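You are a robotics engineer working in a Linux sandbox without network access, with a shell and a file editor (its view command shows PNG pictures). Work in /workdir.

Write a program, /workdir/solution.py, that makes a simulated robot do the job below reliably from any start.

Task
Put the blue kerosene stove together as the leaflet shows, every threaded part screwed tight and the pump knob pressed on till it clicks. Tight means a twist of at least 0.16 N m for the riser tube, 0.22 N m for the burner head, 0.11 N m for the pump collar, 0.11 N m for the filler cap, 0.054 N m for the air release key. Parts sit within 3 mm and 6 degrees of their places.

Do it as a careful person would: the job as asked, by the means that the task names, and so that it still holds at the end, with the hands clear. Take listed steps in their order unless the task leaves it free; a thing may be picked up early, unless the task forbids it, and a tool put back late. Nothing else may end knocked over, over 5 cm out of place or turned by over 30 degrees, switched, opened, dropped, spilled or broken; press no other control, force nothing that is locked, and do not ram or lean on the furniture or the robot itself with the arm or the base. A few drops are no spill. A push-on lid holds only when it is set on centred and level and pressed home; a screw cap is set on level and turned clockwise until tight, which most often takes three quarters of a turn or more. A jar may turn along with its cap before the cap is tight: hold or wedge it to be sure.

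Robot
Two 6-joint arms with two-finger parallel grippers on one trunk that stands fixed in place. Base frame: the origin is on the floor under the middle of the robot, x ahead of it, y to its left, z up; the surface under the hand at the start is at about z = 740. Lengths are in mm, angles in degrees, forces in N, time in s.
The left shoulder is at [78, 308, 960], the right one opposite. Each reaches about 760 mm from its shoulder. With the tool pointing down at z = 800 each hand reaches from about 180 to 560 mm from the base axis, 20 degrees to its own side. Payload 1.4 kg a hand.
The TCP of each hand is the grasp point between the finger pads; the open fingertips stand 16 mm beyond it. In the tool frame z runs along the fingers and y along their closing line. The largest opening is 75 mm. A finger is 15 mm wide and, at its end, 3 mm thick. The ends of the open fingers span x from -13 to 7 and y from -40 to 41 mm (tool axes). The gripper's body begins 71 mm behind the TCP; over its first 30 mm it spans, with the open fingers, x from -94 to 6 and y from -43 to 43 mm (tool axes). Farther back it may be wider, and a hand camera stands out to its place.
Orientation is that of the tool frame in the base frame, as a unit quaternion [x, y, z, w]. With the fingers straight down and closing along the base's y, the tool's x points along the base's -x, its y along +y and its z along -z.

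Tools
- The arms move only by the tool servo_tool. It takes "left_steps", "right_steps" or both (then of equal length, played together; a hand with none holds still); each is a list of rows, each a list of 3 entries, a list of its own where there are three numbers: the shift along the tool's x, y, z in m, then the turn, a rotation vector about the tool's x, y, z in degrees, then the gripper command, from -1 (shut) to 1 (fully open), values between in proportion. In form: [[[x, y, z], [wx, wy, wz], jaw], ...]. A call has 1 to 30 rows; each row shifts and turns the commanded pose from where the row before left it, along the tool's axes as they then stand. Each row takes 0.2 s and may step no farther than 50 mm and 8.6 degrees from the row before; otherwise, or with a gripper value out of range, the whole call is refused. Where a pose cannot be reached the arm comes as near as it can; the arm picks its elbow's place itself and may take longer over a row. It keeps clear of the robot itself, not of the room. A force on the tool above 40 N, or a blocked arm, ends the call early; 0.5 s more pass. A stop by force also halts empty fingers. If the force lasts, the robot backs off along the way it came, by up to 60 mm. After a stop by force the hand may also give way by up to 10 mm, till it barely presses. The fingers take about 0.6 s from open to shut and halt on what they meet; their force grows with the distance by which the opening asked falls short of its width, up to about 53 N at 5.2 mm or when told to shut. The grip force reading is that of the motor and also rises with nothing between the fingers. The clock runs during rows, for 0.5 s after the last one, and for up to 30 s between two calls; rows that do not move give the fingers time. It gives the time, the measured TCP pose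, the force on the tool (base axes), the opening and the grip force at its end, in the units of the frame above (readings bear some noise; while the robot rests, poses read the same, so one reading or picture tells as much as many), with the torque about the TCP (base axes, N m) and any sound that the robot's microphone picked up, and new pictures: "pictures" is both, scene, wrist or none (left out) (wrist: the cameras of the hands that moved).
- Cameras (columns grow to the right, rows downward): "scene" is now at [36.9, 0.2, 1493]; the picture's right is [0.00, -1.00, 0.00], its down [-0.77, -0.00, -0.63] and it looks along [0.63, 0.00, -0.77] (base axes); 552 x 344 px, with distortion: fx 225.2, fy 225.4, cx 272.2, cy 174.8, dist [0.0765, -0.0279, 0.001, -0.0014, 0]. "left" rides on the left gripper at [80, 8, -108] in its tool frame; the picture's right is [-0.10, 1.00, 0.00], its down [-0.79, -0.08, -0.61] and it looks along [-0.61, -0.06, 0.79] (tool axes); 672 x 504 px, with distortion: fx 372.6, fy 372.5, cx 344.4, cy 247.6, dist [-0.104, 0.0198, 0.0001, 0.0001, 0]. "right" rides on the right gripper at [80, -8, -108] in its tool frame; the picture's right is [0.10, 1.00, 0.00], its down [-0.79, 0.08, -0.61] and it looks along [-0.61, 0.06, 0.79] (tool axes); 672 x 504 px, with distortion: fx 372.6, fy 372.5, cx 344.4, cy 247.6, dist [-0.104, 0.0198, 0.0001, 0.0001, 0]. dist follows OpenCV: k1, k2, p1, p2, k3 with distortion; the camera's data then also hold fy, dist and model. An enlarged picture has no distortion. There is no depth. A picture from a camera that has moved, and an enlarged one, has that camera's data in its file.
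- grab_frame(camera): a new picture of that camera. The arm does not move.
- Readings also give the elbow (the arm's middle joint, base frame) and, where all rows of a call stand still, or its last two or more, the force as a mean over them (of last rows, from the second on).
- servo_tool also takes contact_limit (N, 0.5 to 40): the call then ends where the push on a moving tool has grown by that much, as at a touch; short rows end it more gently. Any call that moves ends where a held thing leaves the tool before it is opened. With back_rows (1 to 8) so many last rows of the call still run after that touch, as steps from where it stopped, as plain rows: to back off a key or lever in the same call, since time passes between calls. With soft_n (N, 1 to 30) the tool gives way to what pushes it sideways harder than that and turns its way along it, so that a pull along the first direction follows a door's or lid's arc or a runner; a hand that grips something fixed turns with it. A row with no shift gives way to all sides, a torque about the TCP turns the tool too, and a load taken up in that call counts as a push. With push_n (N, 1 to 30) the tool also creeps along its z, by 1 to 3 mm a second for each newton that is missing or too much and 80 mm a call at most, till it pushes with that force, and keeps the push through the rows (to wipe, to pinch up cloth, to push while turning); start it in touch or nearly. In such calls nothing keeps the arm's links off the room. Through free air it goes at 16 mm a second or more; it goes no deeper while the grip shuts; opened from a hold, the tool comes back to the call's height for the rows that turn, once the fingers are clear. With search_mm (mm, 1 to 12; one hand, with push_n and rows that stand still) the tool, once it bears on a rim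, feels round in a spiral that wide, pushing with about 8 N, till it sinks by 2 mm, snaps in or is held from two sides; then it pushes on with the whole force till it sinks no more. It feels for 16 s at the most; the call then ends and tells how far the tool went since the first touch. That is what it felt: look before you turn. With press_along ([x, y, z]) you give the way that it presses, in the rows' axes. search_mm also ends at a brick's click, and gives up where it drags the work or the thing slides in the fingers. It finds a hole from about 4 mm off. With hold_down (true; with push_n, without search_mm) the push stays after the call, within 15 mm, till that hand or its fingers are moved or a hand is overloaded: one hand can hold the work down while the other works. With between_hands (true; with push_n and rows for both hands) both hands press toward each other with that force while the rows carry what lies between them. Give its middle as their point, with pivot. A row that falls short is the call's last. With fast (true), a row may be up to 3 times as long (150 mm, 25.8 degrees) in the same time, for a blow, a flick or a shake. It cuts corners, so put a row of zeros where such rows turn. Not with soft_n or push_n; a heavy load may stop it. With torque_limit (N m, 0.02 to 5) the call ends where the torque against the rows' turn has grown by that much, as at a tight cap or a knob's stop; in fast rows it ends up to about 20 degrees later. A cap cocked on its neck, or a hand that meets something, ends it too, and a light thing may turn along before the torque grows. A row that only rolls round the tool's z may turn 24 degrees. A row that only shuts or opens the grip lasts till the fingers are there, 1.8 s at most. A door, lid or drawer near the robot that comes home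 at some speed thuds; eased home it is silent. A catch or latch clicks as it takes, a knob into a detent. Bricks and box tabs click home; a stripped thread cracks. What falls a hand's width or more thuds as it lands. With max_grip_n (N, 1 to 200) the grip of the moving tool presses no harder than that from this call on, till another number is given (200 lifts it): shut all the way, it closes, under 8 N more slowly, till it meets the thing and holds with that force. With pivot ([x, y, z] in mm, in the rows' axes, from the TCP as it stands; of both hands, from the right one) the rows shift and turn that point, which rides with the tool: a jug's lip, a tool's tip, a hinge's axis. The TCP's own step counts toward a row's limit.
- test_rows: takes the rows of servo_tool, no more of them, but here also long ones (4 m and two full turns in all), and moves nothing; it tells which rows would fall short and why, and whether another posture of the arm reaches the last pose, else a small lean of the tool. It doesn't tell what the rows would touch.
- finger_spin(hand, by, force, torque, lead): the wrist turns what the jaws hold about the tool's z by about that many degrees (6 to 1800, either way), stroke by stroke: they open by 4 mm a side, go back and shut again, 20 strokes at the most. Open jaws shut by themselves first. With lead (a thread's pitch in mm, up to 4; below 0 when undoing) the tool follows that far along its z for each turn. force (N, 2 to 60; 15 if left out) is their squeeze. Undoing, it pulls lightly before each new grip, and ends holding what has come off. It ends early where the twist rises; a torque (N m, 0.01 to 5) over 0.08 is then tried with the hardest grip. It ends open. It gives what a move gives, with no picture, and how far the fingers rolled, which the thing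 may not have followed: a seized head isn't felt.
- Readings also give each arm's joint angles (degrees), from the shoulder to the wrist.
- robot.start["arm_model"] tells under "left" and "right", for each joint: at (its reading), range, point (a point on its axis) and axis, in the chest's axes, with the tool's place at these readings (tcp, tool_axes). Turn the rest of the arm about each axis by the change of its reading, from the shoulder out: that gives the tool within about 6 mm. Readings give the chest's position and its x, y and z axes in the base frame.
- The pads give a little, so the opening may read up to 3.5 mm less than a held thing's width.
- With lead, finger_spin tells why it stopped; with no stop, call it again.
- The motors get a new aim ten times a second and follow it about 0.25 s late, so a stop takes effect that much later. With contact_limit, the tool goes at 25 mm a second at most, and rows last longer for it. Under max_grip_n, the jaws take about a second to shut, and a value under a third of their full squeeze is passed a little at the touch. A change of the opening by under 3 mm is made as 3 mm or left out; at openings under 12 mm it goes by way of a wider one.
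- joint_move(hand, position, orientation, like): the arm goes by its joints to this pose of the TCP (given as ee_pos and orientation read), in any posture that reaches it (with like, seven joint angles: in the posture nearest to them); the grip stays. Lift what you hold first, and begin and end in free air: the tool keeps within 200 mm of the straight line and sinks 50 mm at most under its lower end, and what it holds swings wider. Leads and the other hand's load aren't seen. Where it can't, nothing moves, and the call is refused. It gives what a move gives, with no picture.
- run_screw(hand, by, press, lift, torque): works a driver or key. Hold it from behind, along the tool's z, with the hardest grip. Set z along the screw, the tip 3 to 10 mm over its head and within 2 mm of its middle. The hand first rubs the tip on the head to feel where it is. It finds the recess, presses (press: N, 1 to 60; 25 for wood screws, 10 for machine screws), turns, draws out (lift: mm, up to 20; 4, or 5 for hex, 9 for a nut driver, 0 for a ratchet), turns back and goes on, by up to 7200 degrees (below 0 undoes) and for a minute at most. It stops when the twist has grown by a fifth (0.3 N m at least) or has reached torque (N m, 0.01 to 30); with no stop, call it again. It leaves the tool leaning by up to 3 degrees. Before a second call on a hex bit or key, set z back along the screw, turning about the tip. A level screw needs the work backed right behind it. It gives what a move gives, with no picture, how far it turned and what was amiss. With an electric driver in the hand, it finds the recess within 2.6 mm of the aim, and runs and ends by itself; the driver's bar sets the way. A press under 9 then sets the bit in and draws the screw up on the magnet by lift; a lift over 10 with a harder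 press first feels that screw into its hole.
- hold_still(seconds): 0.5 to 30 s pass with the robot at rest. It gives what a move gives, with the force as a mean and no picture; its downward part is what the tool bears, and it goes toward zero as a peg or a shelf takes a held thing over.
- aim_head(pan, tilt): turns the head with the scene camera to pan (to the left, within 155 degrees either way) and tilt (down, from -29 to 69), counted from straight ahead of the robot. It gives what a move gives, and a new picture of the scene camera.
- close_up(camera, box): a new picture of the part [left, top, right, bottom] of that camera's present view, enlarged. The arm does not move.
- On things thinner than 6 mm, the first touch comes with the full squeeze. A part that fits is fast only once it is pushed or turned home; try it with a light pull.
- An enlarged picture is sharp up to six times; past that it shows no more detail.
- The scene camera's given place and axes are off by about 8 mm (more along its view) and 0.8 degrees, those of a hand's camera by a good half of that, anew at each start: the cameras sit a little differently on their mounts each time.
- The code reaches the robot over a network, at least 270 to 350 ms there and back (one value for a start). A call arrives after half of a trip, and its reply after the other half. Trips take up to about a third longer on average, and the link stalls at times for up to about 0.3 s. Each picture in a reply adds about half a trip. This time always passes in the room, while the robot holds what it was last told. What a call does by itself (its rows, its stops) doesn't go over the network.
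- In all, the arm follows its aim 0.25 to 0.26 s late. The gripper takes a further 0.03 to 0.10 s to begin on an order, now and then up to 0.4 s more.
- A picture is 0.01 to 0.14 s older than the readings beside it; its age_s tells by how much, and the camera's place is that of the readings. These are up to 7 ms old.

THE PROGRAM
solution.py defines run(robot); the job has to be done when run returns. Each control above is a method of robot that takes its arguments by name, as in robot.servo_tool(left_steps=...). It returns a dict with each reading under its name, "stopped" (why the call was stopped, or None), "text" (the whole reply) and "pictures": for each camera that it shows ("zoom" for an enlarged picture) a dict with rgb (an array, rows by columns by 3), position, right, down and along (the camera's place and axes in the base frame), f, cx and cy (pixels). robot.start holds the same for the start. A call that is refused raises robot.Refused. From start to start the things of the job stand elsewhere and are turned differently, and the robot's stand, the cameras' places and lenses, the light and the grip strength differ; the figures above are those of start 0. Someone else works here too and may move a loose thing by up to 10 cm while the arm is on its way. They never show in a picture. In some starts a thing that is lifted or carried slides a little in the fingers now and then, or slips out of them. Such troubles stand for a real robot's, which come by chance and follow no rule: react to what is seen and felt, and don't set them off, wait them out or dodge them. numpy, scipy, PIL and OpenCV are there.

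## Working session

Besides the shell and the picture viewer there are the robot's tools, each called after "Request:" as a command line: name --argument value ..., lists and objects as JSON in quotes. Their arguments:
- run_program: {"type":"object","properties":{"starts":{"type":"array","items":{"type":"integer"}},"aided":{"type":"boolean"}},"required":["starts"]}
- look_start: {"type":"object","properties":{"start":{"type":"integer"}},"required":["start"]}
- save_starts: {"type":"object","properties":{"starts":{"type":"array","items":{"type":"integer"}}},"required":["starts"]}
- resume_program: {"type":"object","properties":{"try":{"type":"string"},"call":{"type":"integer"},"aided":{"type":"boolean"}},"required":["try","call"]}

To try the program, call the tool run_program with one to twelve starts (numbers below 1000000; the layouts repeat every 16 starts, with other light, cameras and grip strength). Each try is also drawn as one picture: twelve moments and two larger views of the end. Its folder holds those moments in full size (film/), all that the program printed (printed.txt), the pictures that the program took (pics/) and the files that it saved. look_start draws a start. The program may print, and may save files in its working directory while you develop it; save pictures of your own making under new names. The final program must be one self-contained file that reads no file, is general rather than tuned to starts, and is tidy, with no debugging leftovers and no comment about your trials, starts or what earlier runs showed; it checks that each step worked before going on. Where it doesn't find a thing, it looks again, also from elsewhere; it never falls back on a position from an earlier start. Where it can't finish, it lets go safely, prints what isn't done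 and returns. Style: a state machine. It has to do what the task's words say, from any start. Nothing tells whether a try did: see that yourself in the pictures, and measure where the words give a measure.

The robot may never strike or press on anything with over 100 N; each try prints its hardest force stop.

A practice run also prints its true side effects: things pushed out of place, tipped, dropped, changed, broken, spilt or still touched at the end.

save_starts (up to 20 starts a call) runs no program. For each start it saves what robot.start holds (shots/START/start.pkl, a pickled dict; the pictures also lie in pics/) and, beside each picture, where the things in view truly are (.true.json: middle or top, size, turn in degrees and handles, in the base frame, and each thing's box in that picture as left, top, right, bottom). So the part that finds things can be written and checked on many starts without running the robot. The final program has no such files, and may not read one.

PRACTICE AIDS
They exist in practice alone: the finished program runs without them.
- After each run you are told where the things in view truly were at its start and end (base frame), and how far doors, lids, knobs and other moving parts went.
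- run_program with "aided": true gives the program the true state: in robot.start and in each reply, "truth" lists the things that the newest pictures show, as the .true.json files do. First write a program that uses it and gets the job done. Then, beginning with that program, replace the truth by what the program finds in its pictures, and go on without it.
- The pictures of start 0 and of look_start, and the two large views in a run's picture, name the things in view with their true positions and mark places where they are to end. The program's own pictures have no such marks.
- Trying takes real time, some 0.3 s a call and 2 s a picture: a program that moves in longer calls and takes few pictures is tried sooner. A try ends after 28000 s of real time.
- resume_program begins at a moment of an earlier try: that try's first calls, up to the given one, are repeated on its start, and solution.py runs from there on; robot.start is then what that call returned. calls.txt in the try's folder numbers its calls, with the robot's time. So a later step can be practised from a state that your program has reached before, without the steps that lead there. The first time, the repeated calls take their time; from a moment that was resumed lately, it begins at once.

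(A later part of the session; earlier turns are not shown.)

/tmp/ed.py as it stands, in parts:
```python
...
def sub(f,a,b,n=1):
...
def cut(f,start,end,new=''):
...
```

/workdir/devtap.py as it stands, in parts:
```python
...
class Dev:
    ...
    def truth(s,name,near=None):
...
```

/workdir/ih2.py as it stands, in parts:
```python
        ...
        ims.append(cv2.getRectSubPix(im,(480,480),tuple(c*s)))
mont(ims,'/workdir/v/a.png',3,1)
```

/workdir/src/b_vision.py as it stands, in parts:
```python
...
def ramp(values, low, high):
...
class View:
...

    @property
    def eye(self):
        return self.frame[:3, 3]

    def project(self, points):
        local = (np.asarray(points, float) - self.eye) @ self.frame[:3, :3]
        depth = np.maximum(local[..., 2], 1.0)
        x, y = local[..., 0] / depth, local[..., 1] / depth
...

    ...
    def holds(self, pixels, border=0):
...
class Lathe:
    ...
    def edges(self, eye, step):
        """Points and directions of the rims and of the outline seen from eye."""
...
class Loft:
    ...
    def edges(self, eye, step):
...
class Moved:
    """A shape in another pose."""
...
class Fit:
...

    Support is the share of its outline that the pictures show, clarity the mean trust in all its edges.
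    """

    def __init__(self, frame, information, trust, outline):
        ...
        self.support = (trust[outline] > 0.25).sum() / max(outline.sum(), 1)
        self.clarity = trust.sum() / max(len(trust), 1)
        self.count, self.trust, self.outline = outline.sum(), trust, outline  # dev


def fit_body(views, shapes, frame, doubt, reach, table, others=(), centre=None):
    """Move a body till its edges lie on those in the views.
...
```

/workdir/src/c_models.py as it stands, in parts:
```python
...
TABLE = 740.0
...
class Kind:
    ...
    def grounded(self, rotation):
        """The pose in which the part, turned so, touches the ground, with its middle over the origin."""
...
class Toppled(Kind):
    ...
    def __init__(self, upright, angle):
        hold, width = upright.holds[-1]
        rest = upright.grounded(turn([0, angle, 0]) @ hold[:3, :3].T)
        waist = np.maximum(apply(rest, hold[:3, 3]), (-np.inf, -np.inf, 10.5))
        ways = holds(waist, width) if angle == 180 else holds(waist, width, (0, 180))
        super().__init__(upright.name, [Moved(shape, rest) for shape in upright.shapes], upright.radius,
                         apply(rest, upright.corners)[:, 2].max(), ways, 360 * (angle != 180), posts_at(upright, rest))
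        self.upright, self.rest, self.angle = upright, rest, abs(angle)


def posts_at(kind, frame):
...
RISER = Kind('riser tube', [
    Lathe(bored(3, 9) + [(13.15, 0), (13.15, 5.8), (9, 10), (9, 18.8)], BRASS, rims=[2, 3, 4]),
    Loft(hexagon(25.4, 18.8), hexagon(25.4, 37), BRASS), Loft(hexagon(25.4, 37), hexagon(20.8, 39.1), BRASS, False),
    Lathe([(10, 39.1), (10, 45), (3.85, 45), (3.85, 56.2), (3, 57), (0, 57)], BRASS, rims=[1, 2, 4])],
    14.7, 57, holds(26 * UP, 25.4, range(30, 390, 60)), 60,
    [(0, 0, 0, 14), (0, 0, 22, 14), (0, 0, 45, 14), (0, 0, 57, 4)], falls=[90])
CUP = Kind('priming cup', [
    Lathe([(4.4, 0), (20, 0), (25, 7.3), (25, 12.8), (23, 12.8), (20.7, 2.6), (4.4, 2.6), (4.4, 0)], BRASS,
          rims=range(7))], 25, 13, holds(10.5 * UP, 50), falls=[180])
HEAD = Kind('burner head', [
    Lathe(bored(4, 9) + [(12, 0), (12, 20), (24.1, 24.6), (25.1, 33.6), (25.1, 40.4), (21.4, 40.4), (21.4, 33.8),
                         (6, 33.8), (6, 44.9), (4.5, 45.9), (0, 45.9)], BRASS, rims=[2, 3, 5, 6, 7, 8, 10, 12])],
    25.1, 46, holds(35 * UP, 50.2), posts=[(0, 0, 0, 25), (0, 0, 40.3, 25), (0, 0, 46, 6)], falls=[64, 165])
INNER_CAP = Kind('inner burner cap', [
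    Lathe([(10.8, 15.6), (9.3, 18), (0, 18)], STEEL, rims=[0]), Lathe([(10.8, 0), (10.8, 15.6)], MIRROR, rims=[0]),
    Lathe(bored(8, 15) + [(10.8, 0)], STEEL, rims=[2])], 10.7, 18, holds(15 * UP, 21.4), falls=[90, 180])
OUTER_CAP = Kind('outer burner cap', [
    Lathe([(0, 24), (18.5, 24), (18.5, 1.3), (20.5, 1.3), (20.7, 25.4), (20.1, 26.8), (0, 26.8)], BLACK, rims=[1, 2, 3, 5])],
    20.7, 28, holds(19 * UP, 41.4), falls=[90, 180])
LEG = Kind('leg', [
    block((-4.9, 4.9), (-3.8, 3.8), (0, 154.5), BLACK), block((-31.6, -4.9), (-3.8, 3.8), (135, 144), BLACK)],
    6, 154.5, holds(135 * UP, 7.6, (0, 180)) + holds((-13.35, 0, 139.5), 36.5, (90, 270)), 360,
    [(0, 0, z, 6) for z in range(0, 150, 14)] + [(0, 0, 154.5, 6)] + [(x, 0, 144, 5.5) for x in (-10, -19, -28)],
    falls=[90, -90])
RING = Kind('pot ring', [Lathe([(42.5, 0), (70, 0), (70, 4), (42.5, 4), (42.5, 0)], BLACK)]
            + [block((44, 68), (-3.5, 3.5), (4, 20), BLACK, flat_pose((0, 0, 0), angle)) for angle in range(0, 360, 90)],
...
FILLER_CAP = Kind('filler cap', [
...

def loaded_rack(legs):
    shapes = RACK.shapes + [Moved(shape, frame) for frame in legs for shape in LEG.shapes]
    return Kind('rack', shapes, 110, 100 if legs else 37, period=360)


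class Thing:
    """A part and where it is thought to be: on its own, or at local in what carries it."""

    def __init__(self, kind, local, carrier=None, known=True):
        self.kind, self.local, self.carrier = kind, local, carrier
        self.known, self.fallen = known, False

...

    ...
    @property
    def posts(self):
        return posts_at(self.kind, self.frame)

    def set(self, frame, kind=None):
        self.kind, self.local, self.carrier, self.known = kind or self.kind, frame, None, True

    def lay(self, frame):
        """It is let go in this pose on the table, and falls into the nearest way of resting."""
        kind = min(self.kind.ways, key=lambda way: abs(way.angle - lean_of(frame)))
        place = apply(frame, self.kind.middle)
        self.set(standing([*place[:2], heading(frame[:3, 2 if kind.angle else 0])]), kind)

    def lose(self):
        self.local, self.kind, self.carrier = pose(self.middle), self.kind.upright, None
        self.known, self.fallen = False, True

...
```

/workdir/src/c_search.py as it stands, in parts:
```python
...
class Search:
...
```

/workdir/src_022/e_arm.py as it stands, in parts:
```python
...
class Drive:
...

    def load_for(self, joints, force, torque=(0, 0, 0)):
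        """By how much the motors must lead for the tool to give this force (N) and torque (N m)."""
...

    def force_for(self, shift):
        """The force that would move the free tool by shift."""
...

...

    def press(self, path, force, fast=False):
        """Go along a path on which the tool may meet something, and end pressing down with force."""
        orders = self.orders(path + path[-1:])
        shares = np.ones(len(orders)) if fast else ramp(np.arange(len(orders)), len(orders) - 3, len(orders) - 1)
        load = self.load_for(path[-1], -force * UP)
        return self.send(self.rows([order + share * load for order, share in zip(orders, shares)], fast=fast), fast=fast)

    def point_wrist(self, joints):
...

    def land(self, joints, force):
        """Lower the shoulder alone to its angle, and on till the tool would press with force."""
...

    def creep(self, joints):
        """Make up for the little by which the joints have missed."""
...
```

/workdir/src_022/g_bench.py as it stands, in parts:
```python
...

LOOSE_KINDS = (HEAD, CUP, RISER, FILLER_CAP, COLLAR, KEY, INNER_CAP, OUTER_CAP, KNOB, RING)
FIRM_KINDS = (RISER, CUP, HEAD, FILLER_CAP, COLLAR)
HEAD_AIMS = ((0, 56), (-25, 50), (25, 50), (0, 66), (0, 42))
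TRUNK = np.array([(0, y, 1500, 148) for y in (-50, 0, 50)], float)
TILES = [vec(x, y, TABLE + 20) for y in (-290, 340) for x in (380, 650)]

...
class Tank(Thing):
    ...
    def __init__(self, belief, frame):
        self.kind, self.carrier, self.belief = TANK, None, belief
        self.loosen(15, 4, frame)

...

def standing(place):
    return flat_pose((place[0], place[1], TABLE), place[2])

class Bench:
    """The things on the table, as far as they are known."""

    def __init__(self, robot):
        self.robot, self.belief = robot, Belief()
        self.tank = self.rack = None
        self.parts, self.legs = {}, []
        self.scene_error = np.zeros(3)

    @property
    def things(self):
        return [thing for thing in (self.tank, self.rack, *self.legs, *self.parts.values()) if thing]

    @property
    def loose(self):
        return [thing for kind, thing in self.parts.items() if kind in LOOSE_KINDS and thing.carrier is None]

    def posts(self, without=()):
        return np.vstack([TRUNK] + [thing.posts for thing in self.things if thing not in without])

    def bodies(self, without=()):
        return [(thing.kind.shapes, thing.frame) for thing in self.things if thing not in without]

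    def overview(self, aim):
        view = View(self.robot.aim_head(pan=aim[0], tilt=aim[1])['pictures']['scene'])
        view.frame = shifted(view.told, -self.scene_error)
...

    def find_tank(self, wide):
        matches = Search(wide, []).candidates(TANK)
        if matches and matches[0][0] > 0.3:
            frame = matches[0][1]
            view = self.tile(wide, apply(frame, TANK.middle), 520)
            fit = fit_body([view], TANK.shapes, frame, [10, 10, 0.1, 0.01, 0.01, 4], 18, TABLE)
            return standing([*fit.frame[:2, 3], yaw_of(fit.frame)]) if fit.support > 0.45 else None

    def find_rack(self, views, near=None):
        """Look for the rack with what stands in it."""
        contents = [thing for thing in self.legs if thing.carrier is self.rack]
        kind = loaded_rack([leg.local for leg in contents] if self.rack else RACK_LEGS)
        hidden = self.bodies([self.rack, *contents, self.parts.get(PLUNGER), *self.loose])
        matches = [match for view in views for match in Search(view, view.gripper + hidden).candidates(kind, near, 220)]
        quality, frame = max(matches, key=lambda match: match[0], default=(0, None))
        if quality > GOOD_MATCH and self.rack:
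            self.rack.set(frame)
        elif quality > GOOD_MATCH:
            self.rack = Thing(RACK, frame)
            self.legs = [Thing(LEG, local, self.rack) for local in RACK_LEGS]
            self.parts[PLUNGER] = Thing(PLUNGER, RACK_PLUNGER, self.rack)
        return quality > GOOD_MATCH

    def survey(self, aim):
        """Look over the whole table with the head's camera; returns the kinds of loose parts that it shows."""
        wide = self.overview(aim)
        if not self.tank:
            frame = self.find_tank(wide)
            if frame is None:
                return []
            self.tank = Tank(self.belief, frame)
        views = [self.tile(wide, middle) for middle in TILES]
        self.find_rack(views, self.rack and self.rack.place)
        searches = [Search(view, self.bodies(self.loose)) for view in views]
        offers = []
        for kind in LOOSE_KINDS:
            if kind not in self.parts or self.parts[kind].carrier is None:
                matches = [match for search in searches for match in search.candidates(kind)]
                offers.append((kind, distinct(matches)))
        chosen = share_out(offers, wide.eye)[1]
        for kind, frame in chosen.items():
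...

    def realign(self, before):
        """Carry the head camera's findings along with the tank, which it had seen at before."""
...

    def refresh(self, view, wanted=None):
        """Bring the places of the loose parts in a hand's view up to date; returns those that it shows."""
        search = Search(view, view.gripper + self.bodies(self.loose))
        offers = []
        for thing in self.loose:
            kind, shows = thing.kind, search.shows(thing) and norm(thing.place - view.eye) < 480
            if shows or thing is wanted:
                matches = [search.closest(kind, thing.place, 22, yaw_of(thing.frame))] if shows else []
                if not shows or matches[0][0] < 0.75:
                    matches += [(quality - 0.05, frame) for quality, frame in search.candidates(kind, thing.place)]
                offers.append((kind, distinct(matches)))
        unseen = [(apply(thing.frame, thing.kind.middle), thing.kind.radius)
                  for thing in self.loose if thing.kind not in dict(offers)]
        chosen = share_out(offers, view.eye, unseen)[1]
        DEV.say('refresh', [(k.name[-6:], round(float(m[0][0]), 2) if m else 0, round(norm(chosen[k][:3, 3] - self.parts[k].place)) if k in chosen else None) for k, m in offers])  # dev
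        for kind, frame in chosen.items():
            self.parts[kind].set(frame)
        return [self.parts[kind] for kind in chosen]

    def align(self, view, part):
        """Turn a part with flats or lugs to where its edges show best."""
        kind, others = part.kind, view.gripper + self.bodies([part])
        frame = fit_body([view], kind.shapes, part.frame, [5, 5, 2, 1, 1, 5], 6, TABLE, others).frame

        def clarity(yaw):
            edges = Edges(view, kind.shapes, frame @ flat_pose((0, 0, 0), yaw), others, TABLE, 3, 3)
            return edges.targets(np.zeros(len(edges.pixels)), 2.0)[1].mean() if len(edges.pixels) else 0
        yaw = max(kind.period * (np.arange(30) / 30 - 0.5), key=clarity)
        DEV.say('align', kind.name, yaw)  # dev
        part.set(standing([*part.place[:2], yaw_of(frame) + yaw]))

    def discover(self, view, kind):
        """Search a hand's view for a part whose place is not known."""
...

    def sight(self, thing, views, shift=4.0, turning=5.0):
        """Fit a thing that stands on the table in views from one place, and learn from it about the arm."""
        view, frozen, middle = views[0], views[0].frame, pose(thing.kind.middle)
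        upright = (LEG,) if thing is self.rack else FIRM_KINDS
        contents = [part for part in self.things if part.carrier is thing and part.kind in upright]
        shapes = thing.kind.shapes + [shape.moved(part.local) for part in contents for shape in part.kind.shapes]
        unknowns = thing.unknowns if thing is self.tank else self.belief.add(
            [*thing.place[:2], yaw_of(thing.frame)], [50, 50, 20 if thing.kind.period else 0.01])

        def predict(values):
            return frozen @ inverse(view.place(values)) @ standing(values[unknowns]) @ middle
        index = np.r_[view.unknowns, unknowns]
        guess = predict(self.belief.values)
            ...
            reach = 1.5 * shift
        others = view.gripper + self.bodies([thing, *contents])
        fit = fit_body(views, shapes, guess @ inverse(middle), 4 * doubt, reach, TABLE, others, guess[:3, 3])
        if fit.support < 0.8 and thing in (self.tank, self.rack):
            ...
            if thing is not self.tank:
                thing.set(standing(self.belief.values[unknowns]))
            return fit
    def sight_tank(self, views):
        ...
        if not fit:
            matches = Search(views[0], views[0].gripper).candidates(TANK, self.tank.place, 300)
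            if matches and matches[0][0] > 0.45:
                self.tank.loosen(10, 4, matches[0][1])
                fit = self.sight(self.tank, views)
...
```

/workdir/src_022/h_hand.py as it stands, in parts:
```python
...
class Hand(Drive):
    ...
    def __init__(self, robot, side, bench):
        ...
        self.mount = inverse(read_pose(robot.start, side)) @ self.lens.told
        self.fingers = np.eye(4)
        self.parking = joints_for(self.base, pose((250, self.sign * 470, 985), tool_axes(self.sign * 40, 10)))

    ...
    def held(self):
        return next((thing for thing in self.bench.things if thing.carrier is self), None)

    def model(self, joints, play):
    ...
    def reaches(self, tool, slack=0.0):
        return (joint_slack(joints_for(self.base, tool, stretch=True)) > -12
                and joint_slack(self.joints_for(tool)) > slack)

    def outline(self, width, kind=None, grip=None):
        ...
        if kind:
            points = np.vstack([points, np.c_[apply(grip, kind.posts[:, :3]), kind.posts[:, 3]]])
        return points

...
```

```bash
cd /workdir && cat > /tmp/e1.py <<'E'
import sys; sys.path.insert(0,'/workdir')
from ed import *
# ---- vision / models
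sub('b_vision.py','''    Support is the share of its outline that the pictures show, clarity the mean trust in all its edges.
''','''    Support is the share of its outline that the pictures show, clarity the mean trust in all its edges;
    evidence grows with each edge that shows and falls with each that does not.
''')
sub('b_vision.py','''        self.clarity = trust.sum() / max(len(trust), 1)
''','''        self.clarity, self.evidence = trust.sum() / max(len(trust), 1), (trust - 0.4).sum()
''')
sub('c_models.py','''        hold, width = upright.holds[-1]
        rest = upright.grounded(turn([0, angle, 0]) @ hold[:3, :3].T)
        waist = np.maximum(apply(rest, hold[:3, 3]), (-np.inf, -np.inf, 10.5))
        ways = holds(waist, width) if angle == 180 else holds(waist, width, (0, 180))
        super().__init__(upright.name, [Moved(shape, rest) for shape in upright.shapes], upright.radius,
                         apply(rest, upright.corners)[:, 2].max(), ways, 360 * (angle != 180), posts_at(upright, rest))
''','''        hold, width = upright.holds[-1]
        rest = upright.grounded(turn([0, angle, 0]) @ hold[:3, :3].T)
        waist = apply(rest, hold[:3, 3])
        waist[2] = max(waist[2], 10.5) if waist[2] > 5 or angle == 180 else 6
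        ways = holds(waist, width) if angle == 180 else holds(waist, width, (0, 180))
        super().__init__(upright.name, [Moved(shape, rest) for shape in upright.shapes], upright.radius,
                         apply(rest, upright.corners)[:, 2].max(), ways, 360 * (angle != 180), posts_at(upright, rest))
''')
sub('c_models.py','''    """A part and where it is thought to be: on its own, or at local in what carries it."""
''','''    """A part and where it is thought to be: on its own, or at local in what carries it.

    While it counts as fallen, the way in which it rests is in doubt.
    """
''')
sub('c_models.py','''    def set(self, frame, kind=None):
        self.kind, self.local, self.carrier, self.known = kind or self.kind, frame, None, True
''','''    @property
    def ways(self):
        return self.kind.upright.ways if self.fallen else [self.kind]

    def set(self, frame, kind=None):
        self.kind, self.local, self.carrier, self.known = kind or self.kind, frame, None, True
''')
sub('c_models.py','''        kind = min(self.kind.ways, key=lambda way: abs(way.angle - lean_of(frame)))
        place = apply(frame, self.kind.middle)
        self.set(standing([*place[:2], heading(frame[:3, 2 if kind.angle else 0])]), kind)

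    def lose(self):
        self.local, self.kind, self.carrier = pose(self.middle), self.kind.upright, None
''','''        kind = min(self.kind.ways, key=lambda way: (abs(way.angle - lean_of(frame)), -way.rest[2, :3] @ frame[2, :3]))
        axis = 2 if kind.angle else 0
        self.set(standing([*apply(frame, self.kind.middle)[:2], heading(frame[:3, axis]) - heading(kind.rest[:3, axis])]), kind)
        self.fallen = lean_of(frame) > 5

    def lose(self):
        self.local, self.kind, self.carrier = standing([*self.middle[:2], 0]), self.kind.upright, None
''')
sub('c_models.py','''

def loaded_rack(legs):''','''LOOSE_KINDS = (HEAD, CUP, RISER, FILLER_CAP, COLLAR, KEY, INNER_CAP, OUTER_CAP, KNOB, RING)
LONG_KINDS = (LEG, PLUNGER)


def loaded_rack(legs):''')

# ---- drive
cut('e_arm.py','    def load_for(','    def force_for(','''    def load_for(self, joints, force, point=0 * UP):
        """By how much the motors must lead for a point of the tool to give this force (N)."""
        return joint_twists(self.base, joints, apply(tool_at(self.base, joints), point))[0] @ force / STIFFNESS

''')
sub('e_arm.py','''    def press(self, path, force, fast=False):
        """Go along a path on which the tool may meet something, and end pressing down with force."""
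        orders = self.orders(path + path[-1:])
        shares = np.ones(len(orders)) if fast else ramp(np.arange(len(orders)), len(orders) - 3, len(orders) - 1)
        load = self.load_for(path[-1], -force * UP)
        return self.send(self.rows([order + share * load for order, share in zip(orders, shares)], fast=fast), fast=fast)
''','''    def press(self, path, force):
        """Go along a path on which the tool may meet something, and end pressing down with force."""
        orders = self.orders(path + path[-1:])
        shares = ramp(np.arange(len(orders)), len(orders) - 3, len(orders) - 1)
        load = self.load_for(path[-1], -force * UP)
        self.send(self.rows([order + share * load for order, share in zip(orders, shares)]))

    def bear(self, path, force, point):
        """Go along a path while a point of the tool bears on something with force."""
        orders = [order + self.load_for(joints, force, point) for order, joints in zip(self.orders(path), path)]
        self.send(self.rows(orders))
''')
cut('e_arm.py','    def land(','    def creep(','''    def land(self, joints, force, point):
        """Lower the shoulder alone to its angle, and on till a point of the tool bears on something with force."""
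        start = self.order + (self.joints + self.sag + 0.8 * self.friction - self.order) * SHOULDER_ONLY
        end = self.order + (joints + self.sag + self.friction - self.order) * SHOULDER_ONLY
        load = self.load_for(joints, -force * UP, point)
        self.send(self.rows([start, (start + end) / 2, end, end + 0.4 * load]))
        self.way[1] = 1
        for _ in range(4):
            before = self.joints[1]
            self.send(self.rows([self.order + 0.6 * load * SHOULDER_ONLY] * 2))
            DEV.say('  land', (self.joints[1] - before) / (0.6 * load[1]), (self.joints - joints)[1])  # dev
            if self.joints[1] - before < 0.25 * load[1] and self.joints[1] > joints[1] - 0.35:
                break

    def urge(self, rest, forces, point):
        """From the motor orders rest, push a point of the tool sideways with each of the forces in turn."""
        loads = [self.load_for(self.joints, force, point) for force in forces]
        self.send(self.rows([rest + load + np.tanh(load / 0.3) * self.friction * WRIST_ONLY for load in loads]))

''')

# ---- bench
sub('g_bench.py','''LOOSE_KINDS = (HEAD, CUP, RISER, FILLER_CAP, COLLAR, KEY, INNER_CAP, OUTER_CAP, KNOB, RING)
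''','')
sub('g_bench.py','''        self.kind, self.carrier, self.belief = TANK, None, belief
''','''        super().__init__(TANK, frame)
        self.belief = belief
''')
cut('g_bench.py','def standing(place):','    def posts(','''class Bench:
    """The things on the table, as far as they are known."""

    def __init__(self, robot):
        self.robot, self.belief = robot, Belief()
        self.tank = self.rack = None
        self.parts = [Thing(kind, np.eye(4), known=False) for kind in LOOSE_KINDS]
        self.scene_error = np.zeros(3)

    @property
    def things(self):
        return [thing for thing in (self.tank, self.rack, *self.parts) if thing and thing.known]

    @property
    def loose(self):
        return [part for part in self.parts if part.known and part.carrier is None]

    @property
    def missing(self):
        return [part for part in self.parts if not part.known]

    def load_of(self, carrier):
        return [part for part in self.parts if carrier and part.carrier is carrier]

''')
cut('g_bench.py','    def find_tank(','    def realign(','''    def find_tank(self, wide):
        for match in Search(wide, []).candidates([TANK])[:1]:
            view = self.tile(wide, match.middle, 520)
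            fit = fit_body([view], TANK.shapes, match.frame, [10, 10, 0.1, 0.01, 0.01, 4], 18, TABLE)
            if match.quality > 0.3 and fit.support > 0.45:
                self.tank = Tank(self.belief, fit.frame)
        return bool(self.tank)

    def find_rack(self, views):
        """Look for the rack with what stands in it."""
        rack, load = self.rack, self.load_of(self.rack)
        kind = loaded_rack([part.local for part in load if part.kind is LEG] if rack else RACK_LEGS)
        searches = [Search(view, view.gripper + self.bodies([rack, *load, *self.loose])) for view in views]
        matches = ranked(match for search in searches for match in search.candidates([kind], rack and rack.place, 220))
        if not matches or matches[0].quality < GOOD_MATCH:
            return False
        if not rack:
            self.rack = Thing(RACK, matches[0].frame)
            self.parts += [Thing(LEG, local, self.rack) for local in RACK_LEGS] + [Thing(PLUNGER, RACK_PLUNGER, self.rack)]
        self.rack.set(matches[0].frame)
        return True

    def survey(self, aim, parts):
        """Search the whole table for these parts with the head's camera, and for the tank and the rack if need be."""
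        wide = self.overview(aim)
        if self.tank or self.find_tank(wide):
            views = [self.tile(wide, middle) for middle in TILES]
            if not self.rack:
                self.find_rack(views)
            self.discover(views, parts)

    def discover(self, views, parts):
        """Search views from one place for these parts, wherever they may be."""
        searches = [Search(view, view.gripper + self.bodies(self.loose), any(part.fallen for part in parts)) for view in views]
        self.adopt([(part, distinct(match for search in searches for match in search.candidates(part.ways)))
                    for part in parts], views[0].eye)

    def adopt(self, offers, eye):
        """Give the parts the best of the matches on offer; returns those that have got one."""
        others = [(part.middle, part.kind.radius) for part in self.loose if part not in dict(offers)]
        chosen = share_out(offers, eye, others)[1]
        DEV.say('adopt', [(p.kind.name[-6:], m[0].kind.angle if m else 0, round(float(m[0].quality), 2) if m else 0, round(norm(chosen[p].place - p.place)) if p in chosen else None) for p, m in offers])  # dev
        for part, match in chosen.items():
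            part.set(match.frame, match.kind)
        return list(chosen)

''')
cut('g_bench.py','    def refresh(','    def align(','''    def refresh(self, view, wanted=None):
        """Bring the places of the loose parts in a hand's view up to date; returns those that it shows."""
        on_tank = bool(wanted) and (wanted.fallen or wanted.place[2] > TABLE + 1)
        search, offers = Search(view, view.gripper + self.bodies(self.loose), on_tank), []
        for part in self.loose:
            shows = search.shows(part) and norm(part.place - view.eye) < 480
            if shows or part is wanted:
                matches = [search.closest(part.kind, part.place, 22, yaw_of(part.frame))] if shows else []
                if not shows or matches[0].quality < 0.75:
                    matches += [Match(match.kind, match.frame, match.quality - 0.05)
                                for match in search.candidates(part.ways, part.place)]
                offers.append((part, distinct(matches)))
        return self.adopt(offers, view.eye)

    def recognise(self, views, part):
        """Tell from close by in which way a part that has fallen rests."""
        view, floor = views[-1], part.place[2]
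        search, others = Search(view, view.gripper + self.bodies(self.loose), True), view.gripper + self.bodies([part])
        matches = [search.closest(way, part.place, 0.6 * way.reach) for way in part.ways]
        matches += [search.closest(match.kind, match.place, 6, yaw_of(match.frame) + 180)
                    for match in matches if match.kind.period == 360]
        fits = {match: fit_body([view], match.kind.shapes, match.frame, [3, 3, 1, 2, 2, 5], 3, TABLE, others)
                for match in matches if match.quality > ranked(matches)[0].quality - 0.25}
        most = max(max(fit.evidence for fit in fits.values()), 1)
        best = max(fits, key=lambda match: match.quality + 0.3 * fits[match].evidence / most + 0.02 * (not match.kind.angle))
        DEV.say('recognise', part.kind.name, best.kind.angle, [(m.kind.angle, round(yaw_of(m.frame)), m.quality, f.clarity, round(f.evidence)) for m, f in fits.items()], DEV.truth(part.kind.name, apply(inverse(self.tank.frame), part.place)[:2]))  # dev
        part.set(standing([*best.place[:2], yaw_of(fits[best].frame)], floor), best.kind)
        part.fallen = False

''')
sub('g_bench.py',"part.set(standing([*part.place[:2], yaw_of(frame) + yaw]))","part.set(standing([*part.place[:2], yaw_of(frame) + yaw], part.place[2]))")
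cut('g_bench.py','''    def discover(self, view, kind):''','''        index = np.r_[view.unknowns''','''    def sight(self, thing, views, shift=4.0, turning=5.0):
        """Fit a thing that stands still in views from one place, and learn from it about the arm."""
        view, middle, floor = views[0], pose(thing.kind.middle), thing.place[2]
        frozen, camera = view.frame, view.place
        load = [part for part in self.load_of(thing) if part.kind in ((LEG,) if thing is self.rack else FIRM_KINDS)]
        shapes = thing.kind.shapes + [Moved(shape, part.local) for part in load for shape in part.kind.shapes]
        unknowns = thing.unknowns if thing is self.tank else self.belief.add(
            [*thing.place[:2], yaw_of(thing.frame)], [50, 50, 20 if thing.kind.period else 0.01])

        def predict(values):
            return frozen @ inverse(camera(values)) @ standing(values[unknowns], floor) @ middle
''')
sub('g_bench.py',"self.bodies([thing, *contents])\n        fit","self.bodies([thing, *load])\n        fit")
sub('g_bench.py',"thing.set(standing(self.belief.values[unknowns]))","thing.set(standing(self.belief.values[unknowns], floor))")
sub('g_bench.py','''candidates(TANK, self.tank.place, 300)
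            if matches and matches[0][0] > 0.45:
                self.tank.loosen(10, 4, matches[0][1])''','''candidates([TANK], self.tank.place, 300)
            if matches and matches[0].quality > 0.45:
                self.tank.loosen(10, 4, matches[0].frame)''')

# ---- hand
sub('h_hand.py',"        self.fingers = np.eye(4)\n","        self.fingers, self.reserve = np.eye(4), 0.0\n")
sub('h_hand.py','''        return next((thing for thing in self.bench.things if thing.carrier is self), None)
''','''        return next(iter(self.bench.load_of(self)), None)

    def send(self, rows, **options):
        width, going = self.width, super().send(rows, **options)
        if self.held and self.width < width - 3:
            raise Trouble(f'the {self.held.kind.name} has slipped in the fingers')
        return going
''')
sub('h_hand.py',"joint_slack(self.joints_for(tool)) > slack)","joint_slack(self.joints_for(tool)) > slack + self.reserve)")
sub('h_hand.py','''            points = np.vstack([points, np.c_[apply(grip, kind.posts[:, :3]), kind.posts[:, 3]]])
''','''            load = np.vstack([kind.posts, np.c_[kind.corners, np.full(len(kind.corners), 0.01)]])
            points = np.vstack([points, np.c_[apply(grip, load[:, :3]), load[:, 3]]])
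''')
E
python3 /tmp/e1.py && cd src && python3 -c "import sys; sys.path.insert(0,'..'); import h_hand" && grep -n "load_for\|\.stir\|\.urge\|\.press(" *.py | grep -v "^e_arm"; cat ../ih2.py ../inh.py
```

```text
j_skills.py:69:    hand.press(hand.line(shifted(spot, 8 * UP) @ inverse(part.local), 12)
j_skills.py:129:            orders[hand] = [joints + hand.sag + hand.load_for(joints, force) for joints in path]
k_fitting.py:145:            hand.urge(rest, force * self.way, 0.2 * self.push * np.cross(UP, self.way))
k_fitting.py:155:        self.hand.press(self.hand.line(self.tool(height), 3.5, 2), force)
k_fitting.py:194:                self.hand.stir(0.5 * self.push)
k_fitting.py:224:            going = hand.send(hand.rows([rest + hand.load_for(joints, (less - force) * UP) for less in (4.5, 3, 1.5, 0)]))
k_fitting.py:258:        orders = [order + hand.load_for(order, -UP) for order in hand.orders(forth[1:], forth[0])]
"in-hand pictures with the noted pose (green) and the wide fit: python3 ih2.py run:zoompic ..."
import sys; from dv2 import *
ims=[]
for a in sys.argv[1:]:
  d,ps=a.split(':')
  for n in map(int,ps.split(',')):
    V=noted(d,[n-1,n]); w,v=V[n-1],V[n]; T=v.note['tool']; part=min((t for t in v.things if t.kind.holds),key=lambda t:min(norm(apply(t.frame,h[:3,3])-T[:3,3]) for h,_ in t.kind.holds))
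    oth=v.gripper+[(t.kind.shapes,t.frame) for t in v.things if t is not part]; ax=block_diag(T[:3,:3],T[:3,:3])
    raw=v.rgb.copy()
    for sp,re in ((None,0),((2,.7,2,.6,.8,1.5),6),((5,1,5,1,7,2),14)):
        f=fit_body([w,v],part.kind.shapes,part.frame,ax@np.diag(vec(*(sp or (.01,)*6))**2)@ax.T,re or 1,TABLE,oth,apply(T,PINCH))
        print(d[-3:],n,part.kind.name,twist_between(inverse(T)@part.frame,inverse(T)@f.frame),round(f.support,2),f.count)
        E=Edges(v,part.kind.shapes,f.frame,oth,TABLE,4,9)
        if sp is None: c=(E.pixels.min(0)+E.pixels.max(0))/2; r=np.ptp(E.pixels,axis=0).max()/2+24; s=240/r
        im=draw(v,[E] if sp else [],s)
        ims.append(cv2.getRectSubPix(im,(480,480),tuple(c*s)))
mont(ims,'/workdir/v/a.png',3,1)
import glob,sys,re,collections,numpy as np
out=collections.defaultdict(list)
for d in sorted(glob.glob('runs/'+sys.argv[1])):
    name=None; fresh=False; cur=None
    for l in open(d+'/dev.txt'):
        m=re.match(r'(\d+)s c(\d+) p(\d+) (.*)',l)
        if not m: continue
        s=m[4].strip()
        if s.startswith('====='): name=s[6:]
        elif s.startswith('shut'): fresh=True; cur=None
        elif s.startswith('in hand') and fresh:
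            v=[float(x) for x in re.search(r'\[(.*?)\]',s)[1].split()]; sup=float(s.split()[-2])
            if cur is None: cur=[d[-3:],m[3],v,sup,1,None]; out[name].append(cur)
            else: cur[4]+=1
        elif s.startswith('landed') and fresh and cur:
            cur[5]=float(re.search(r'\[(.*?)\]',s)[1].split()[2]); fresh=False
for n,L in out.items():
    print('##',n,' | '.join(f"{c[0]}:{c[1]} {c[2][0]:.1f},{c[2][2]:.1f},{c[2][4]:.0f} s{c[3]*100:.0f}{'*' if c[4]>1 else ''} L{c[5]}" for c in L))
```

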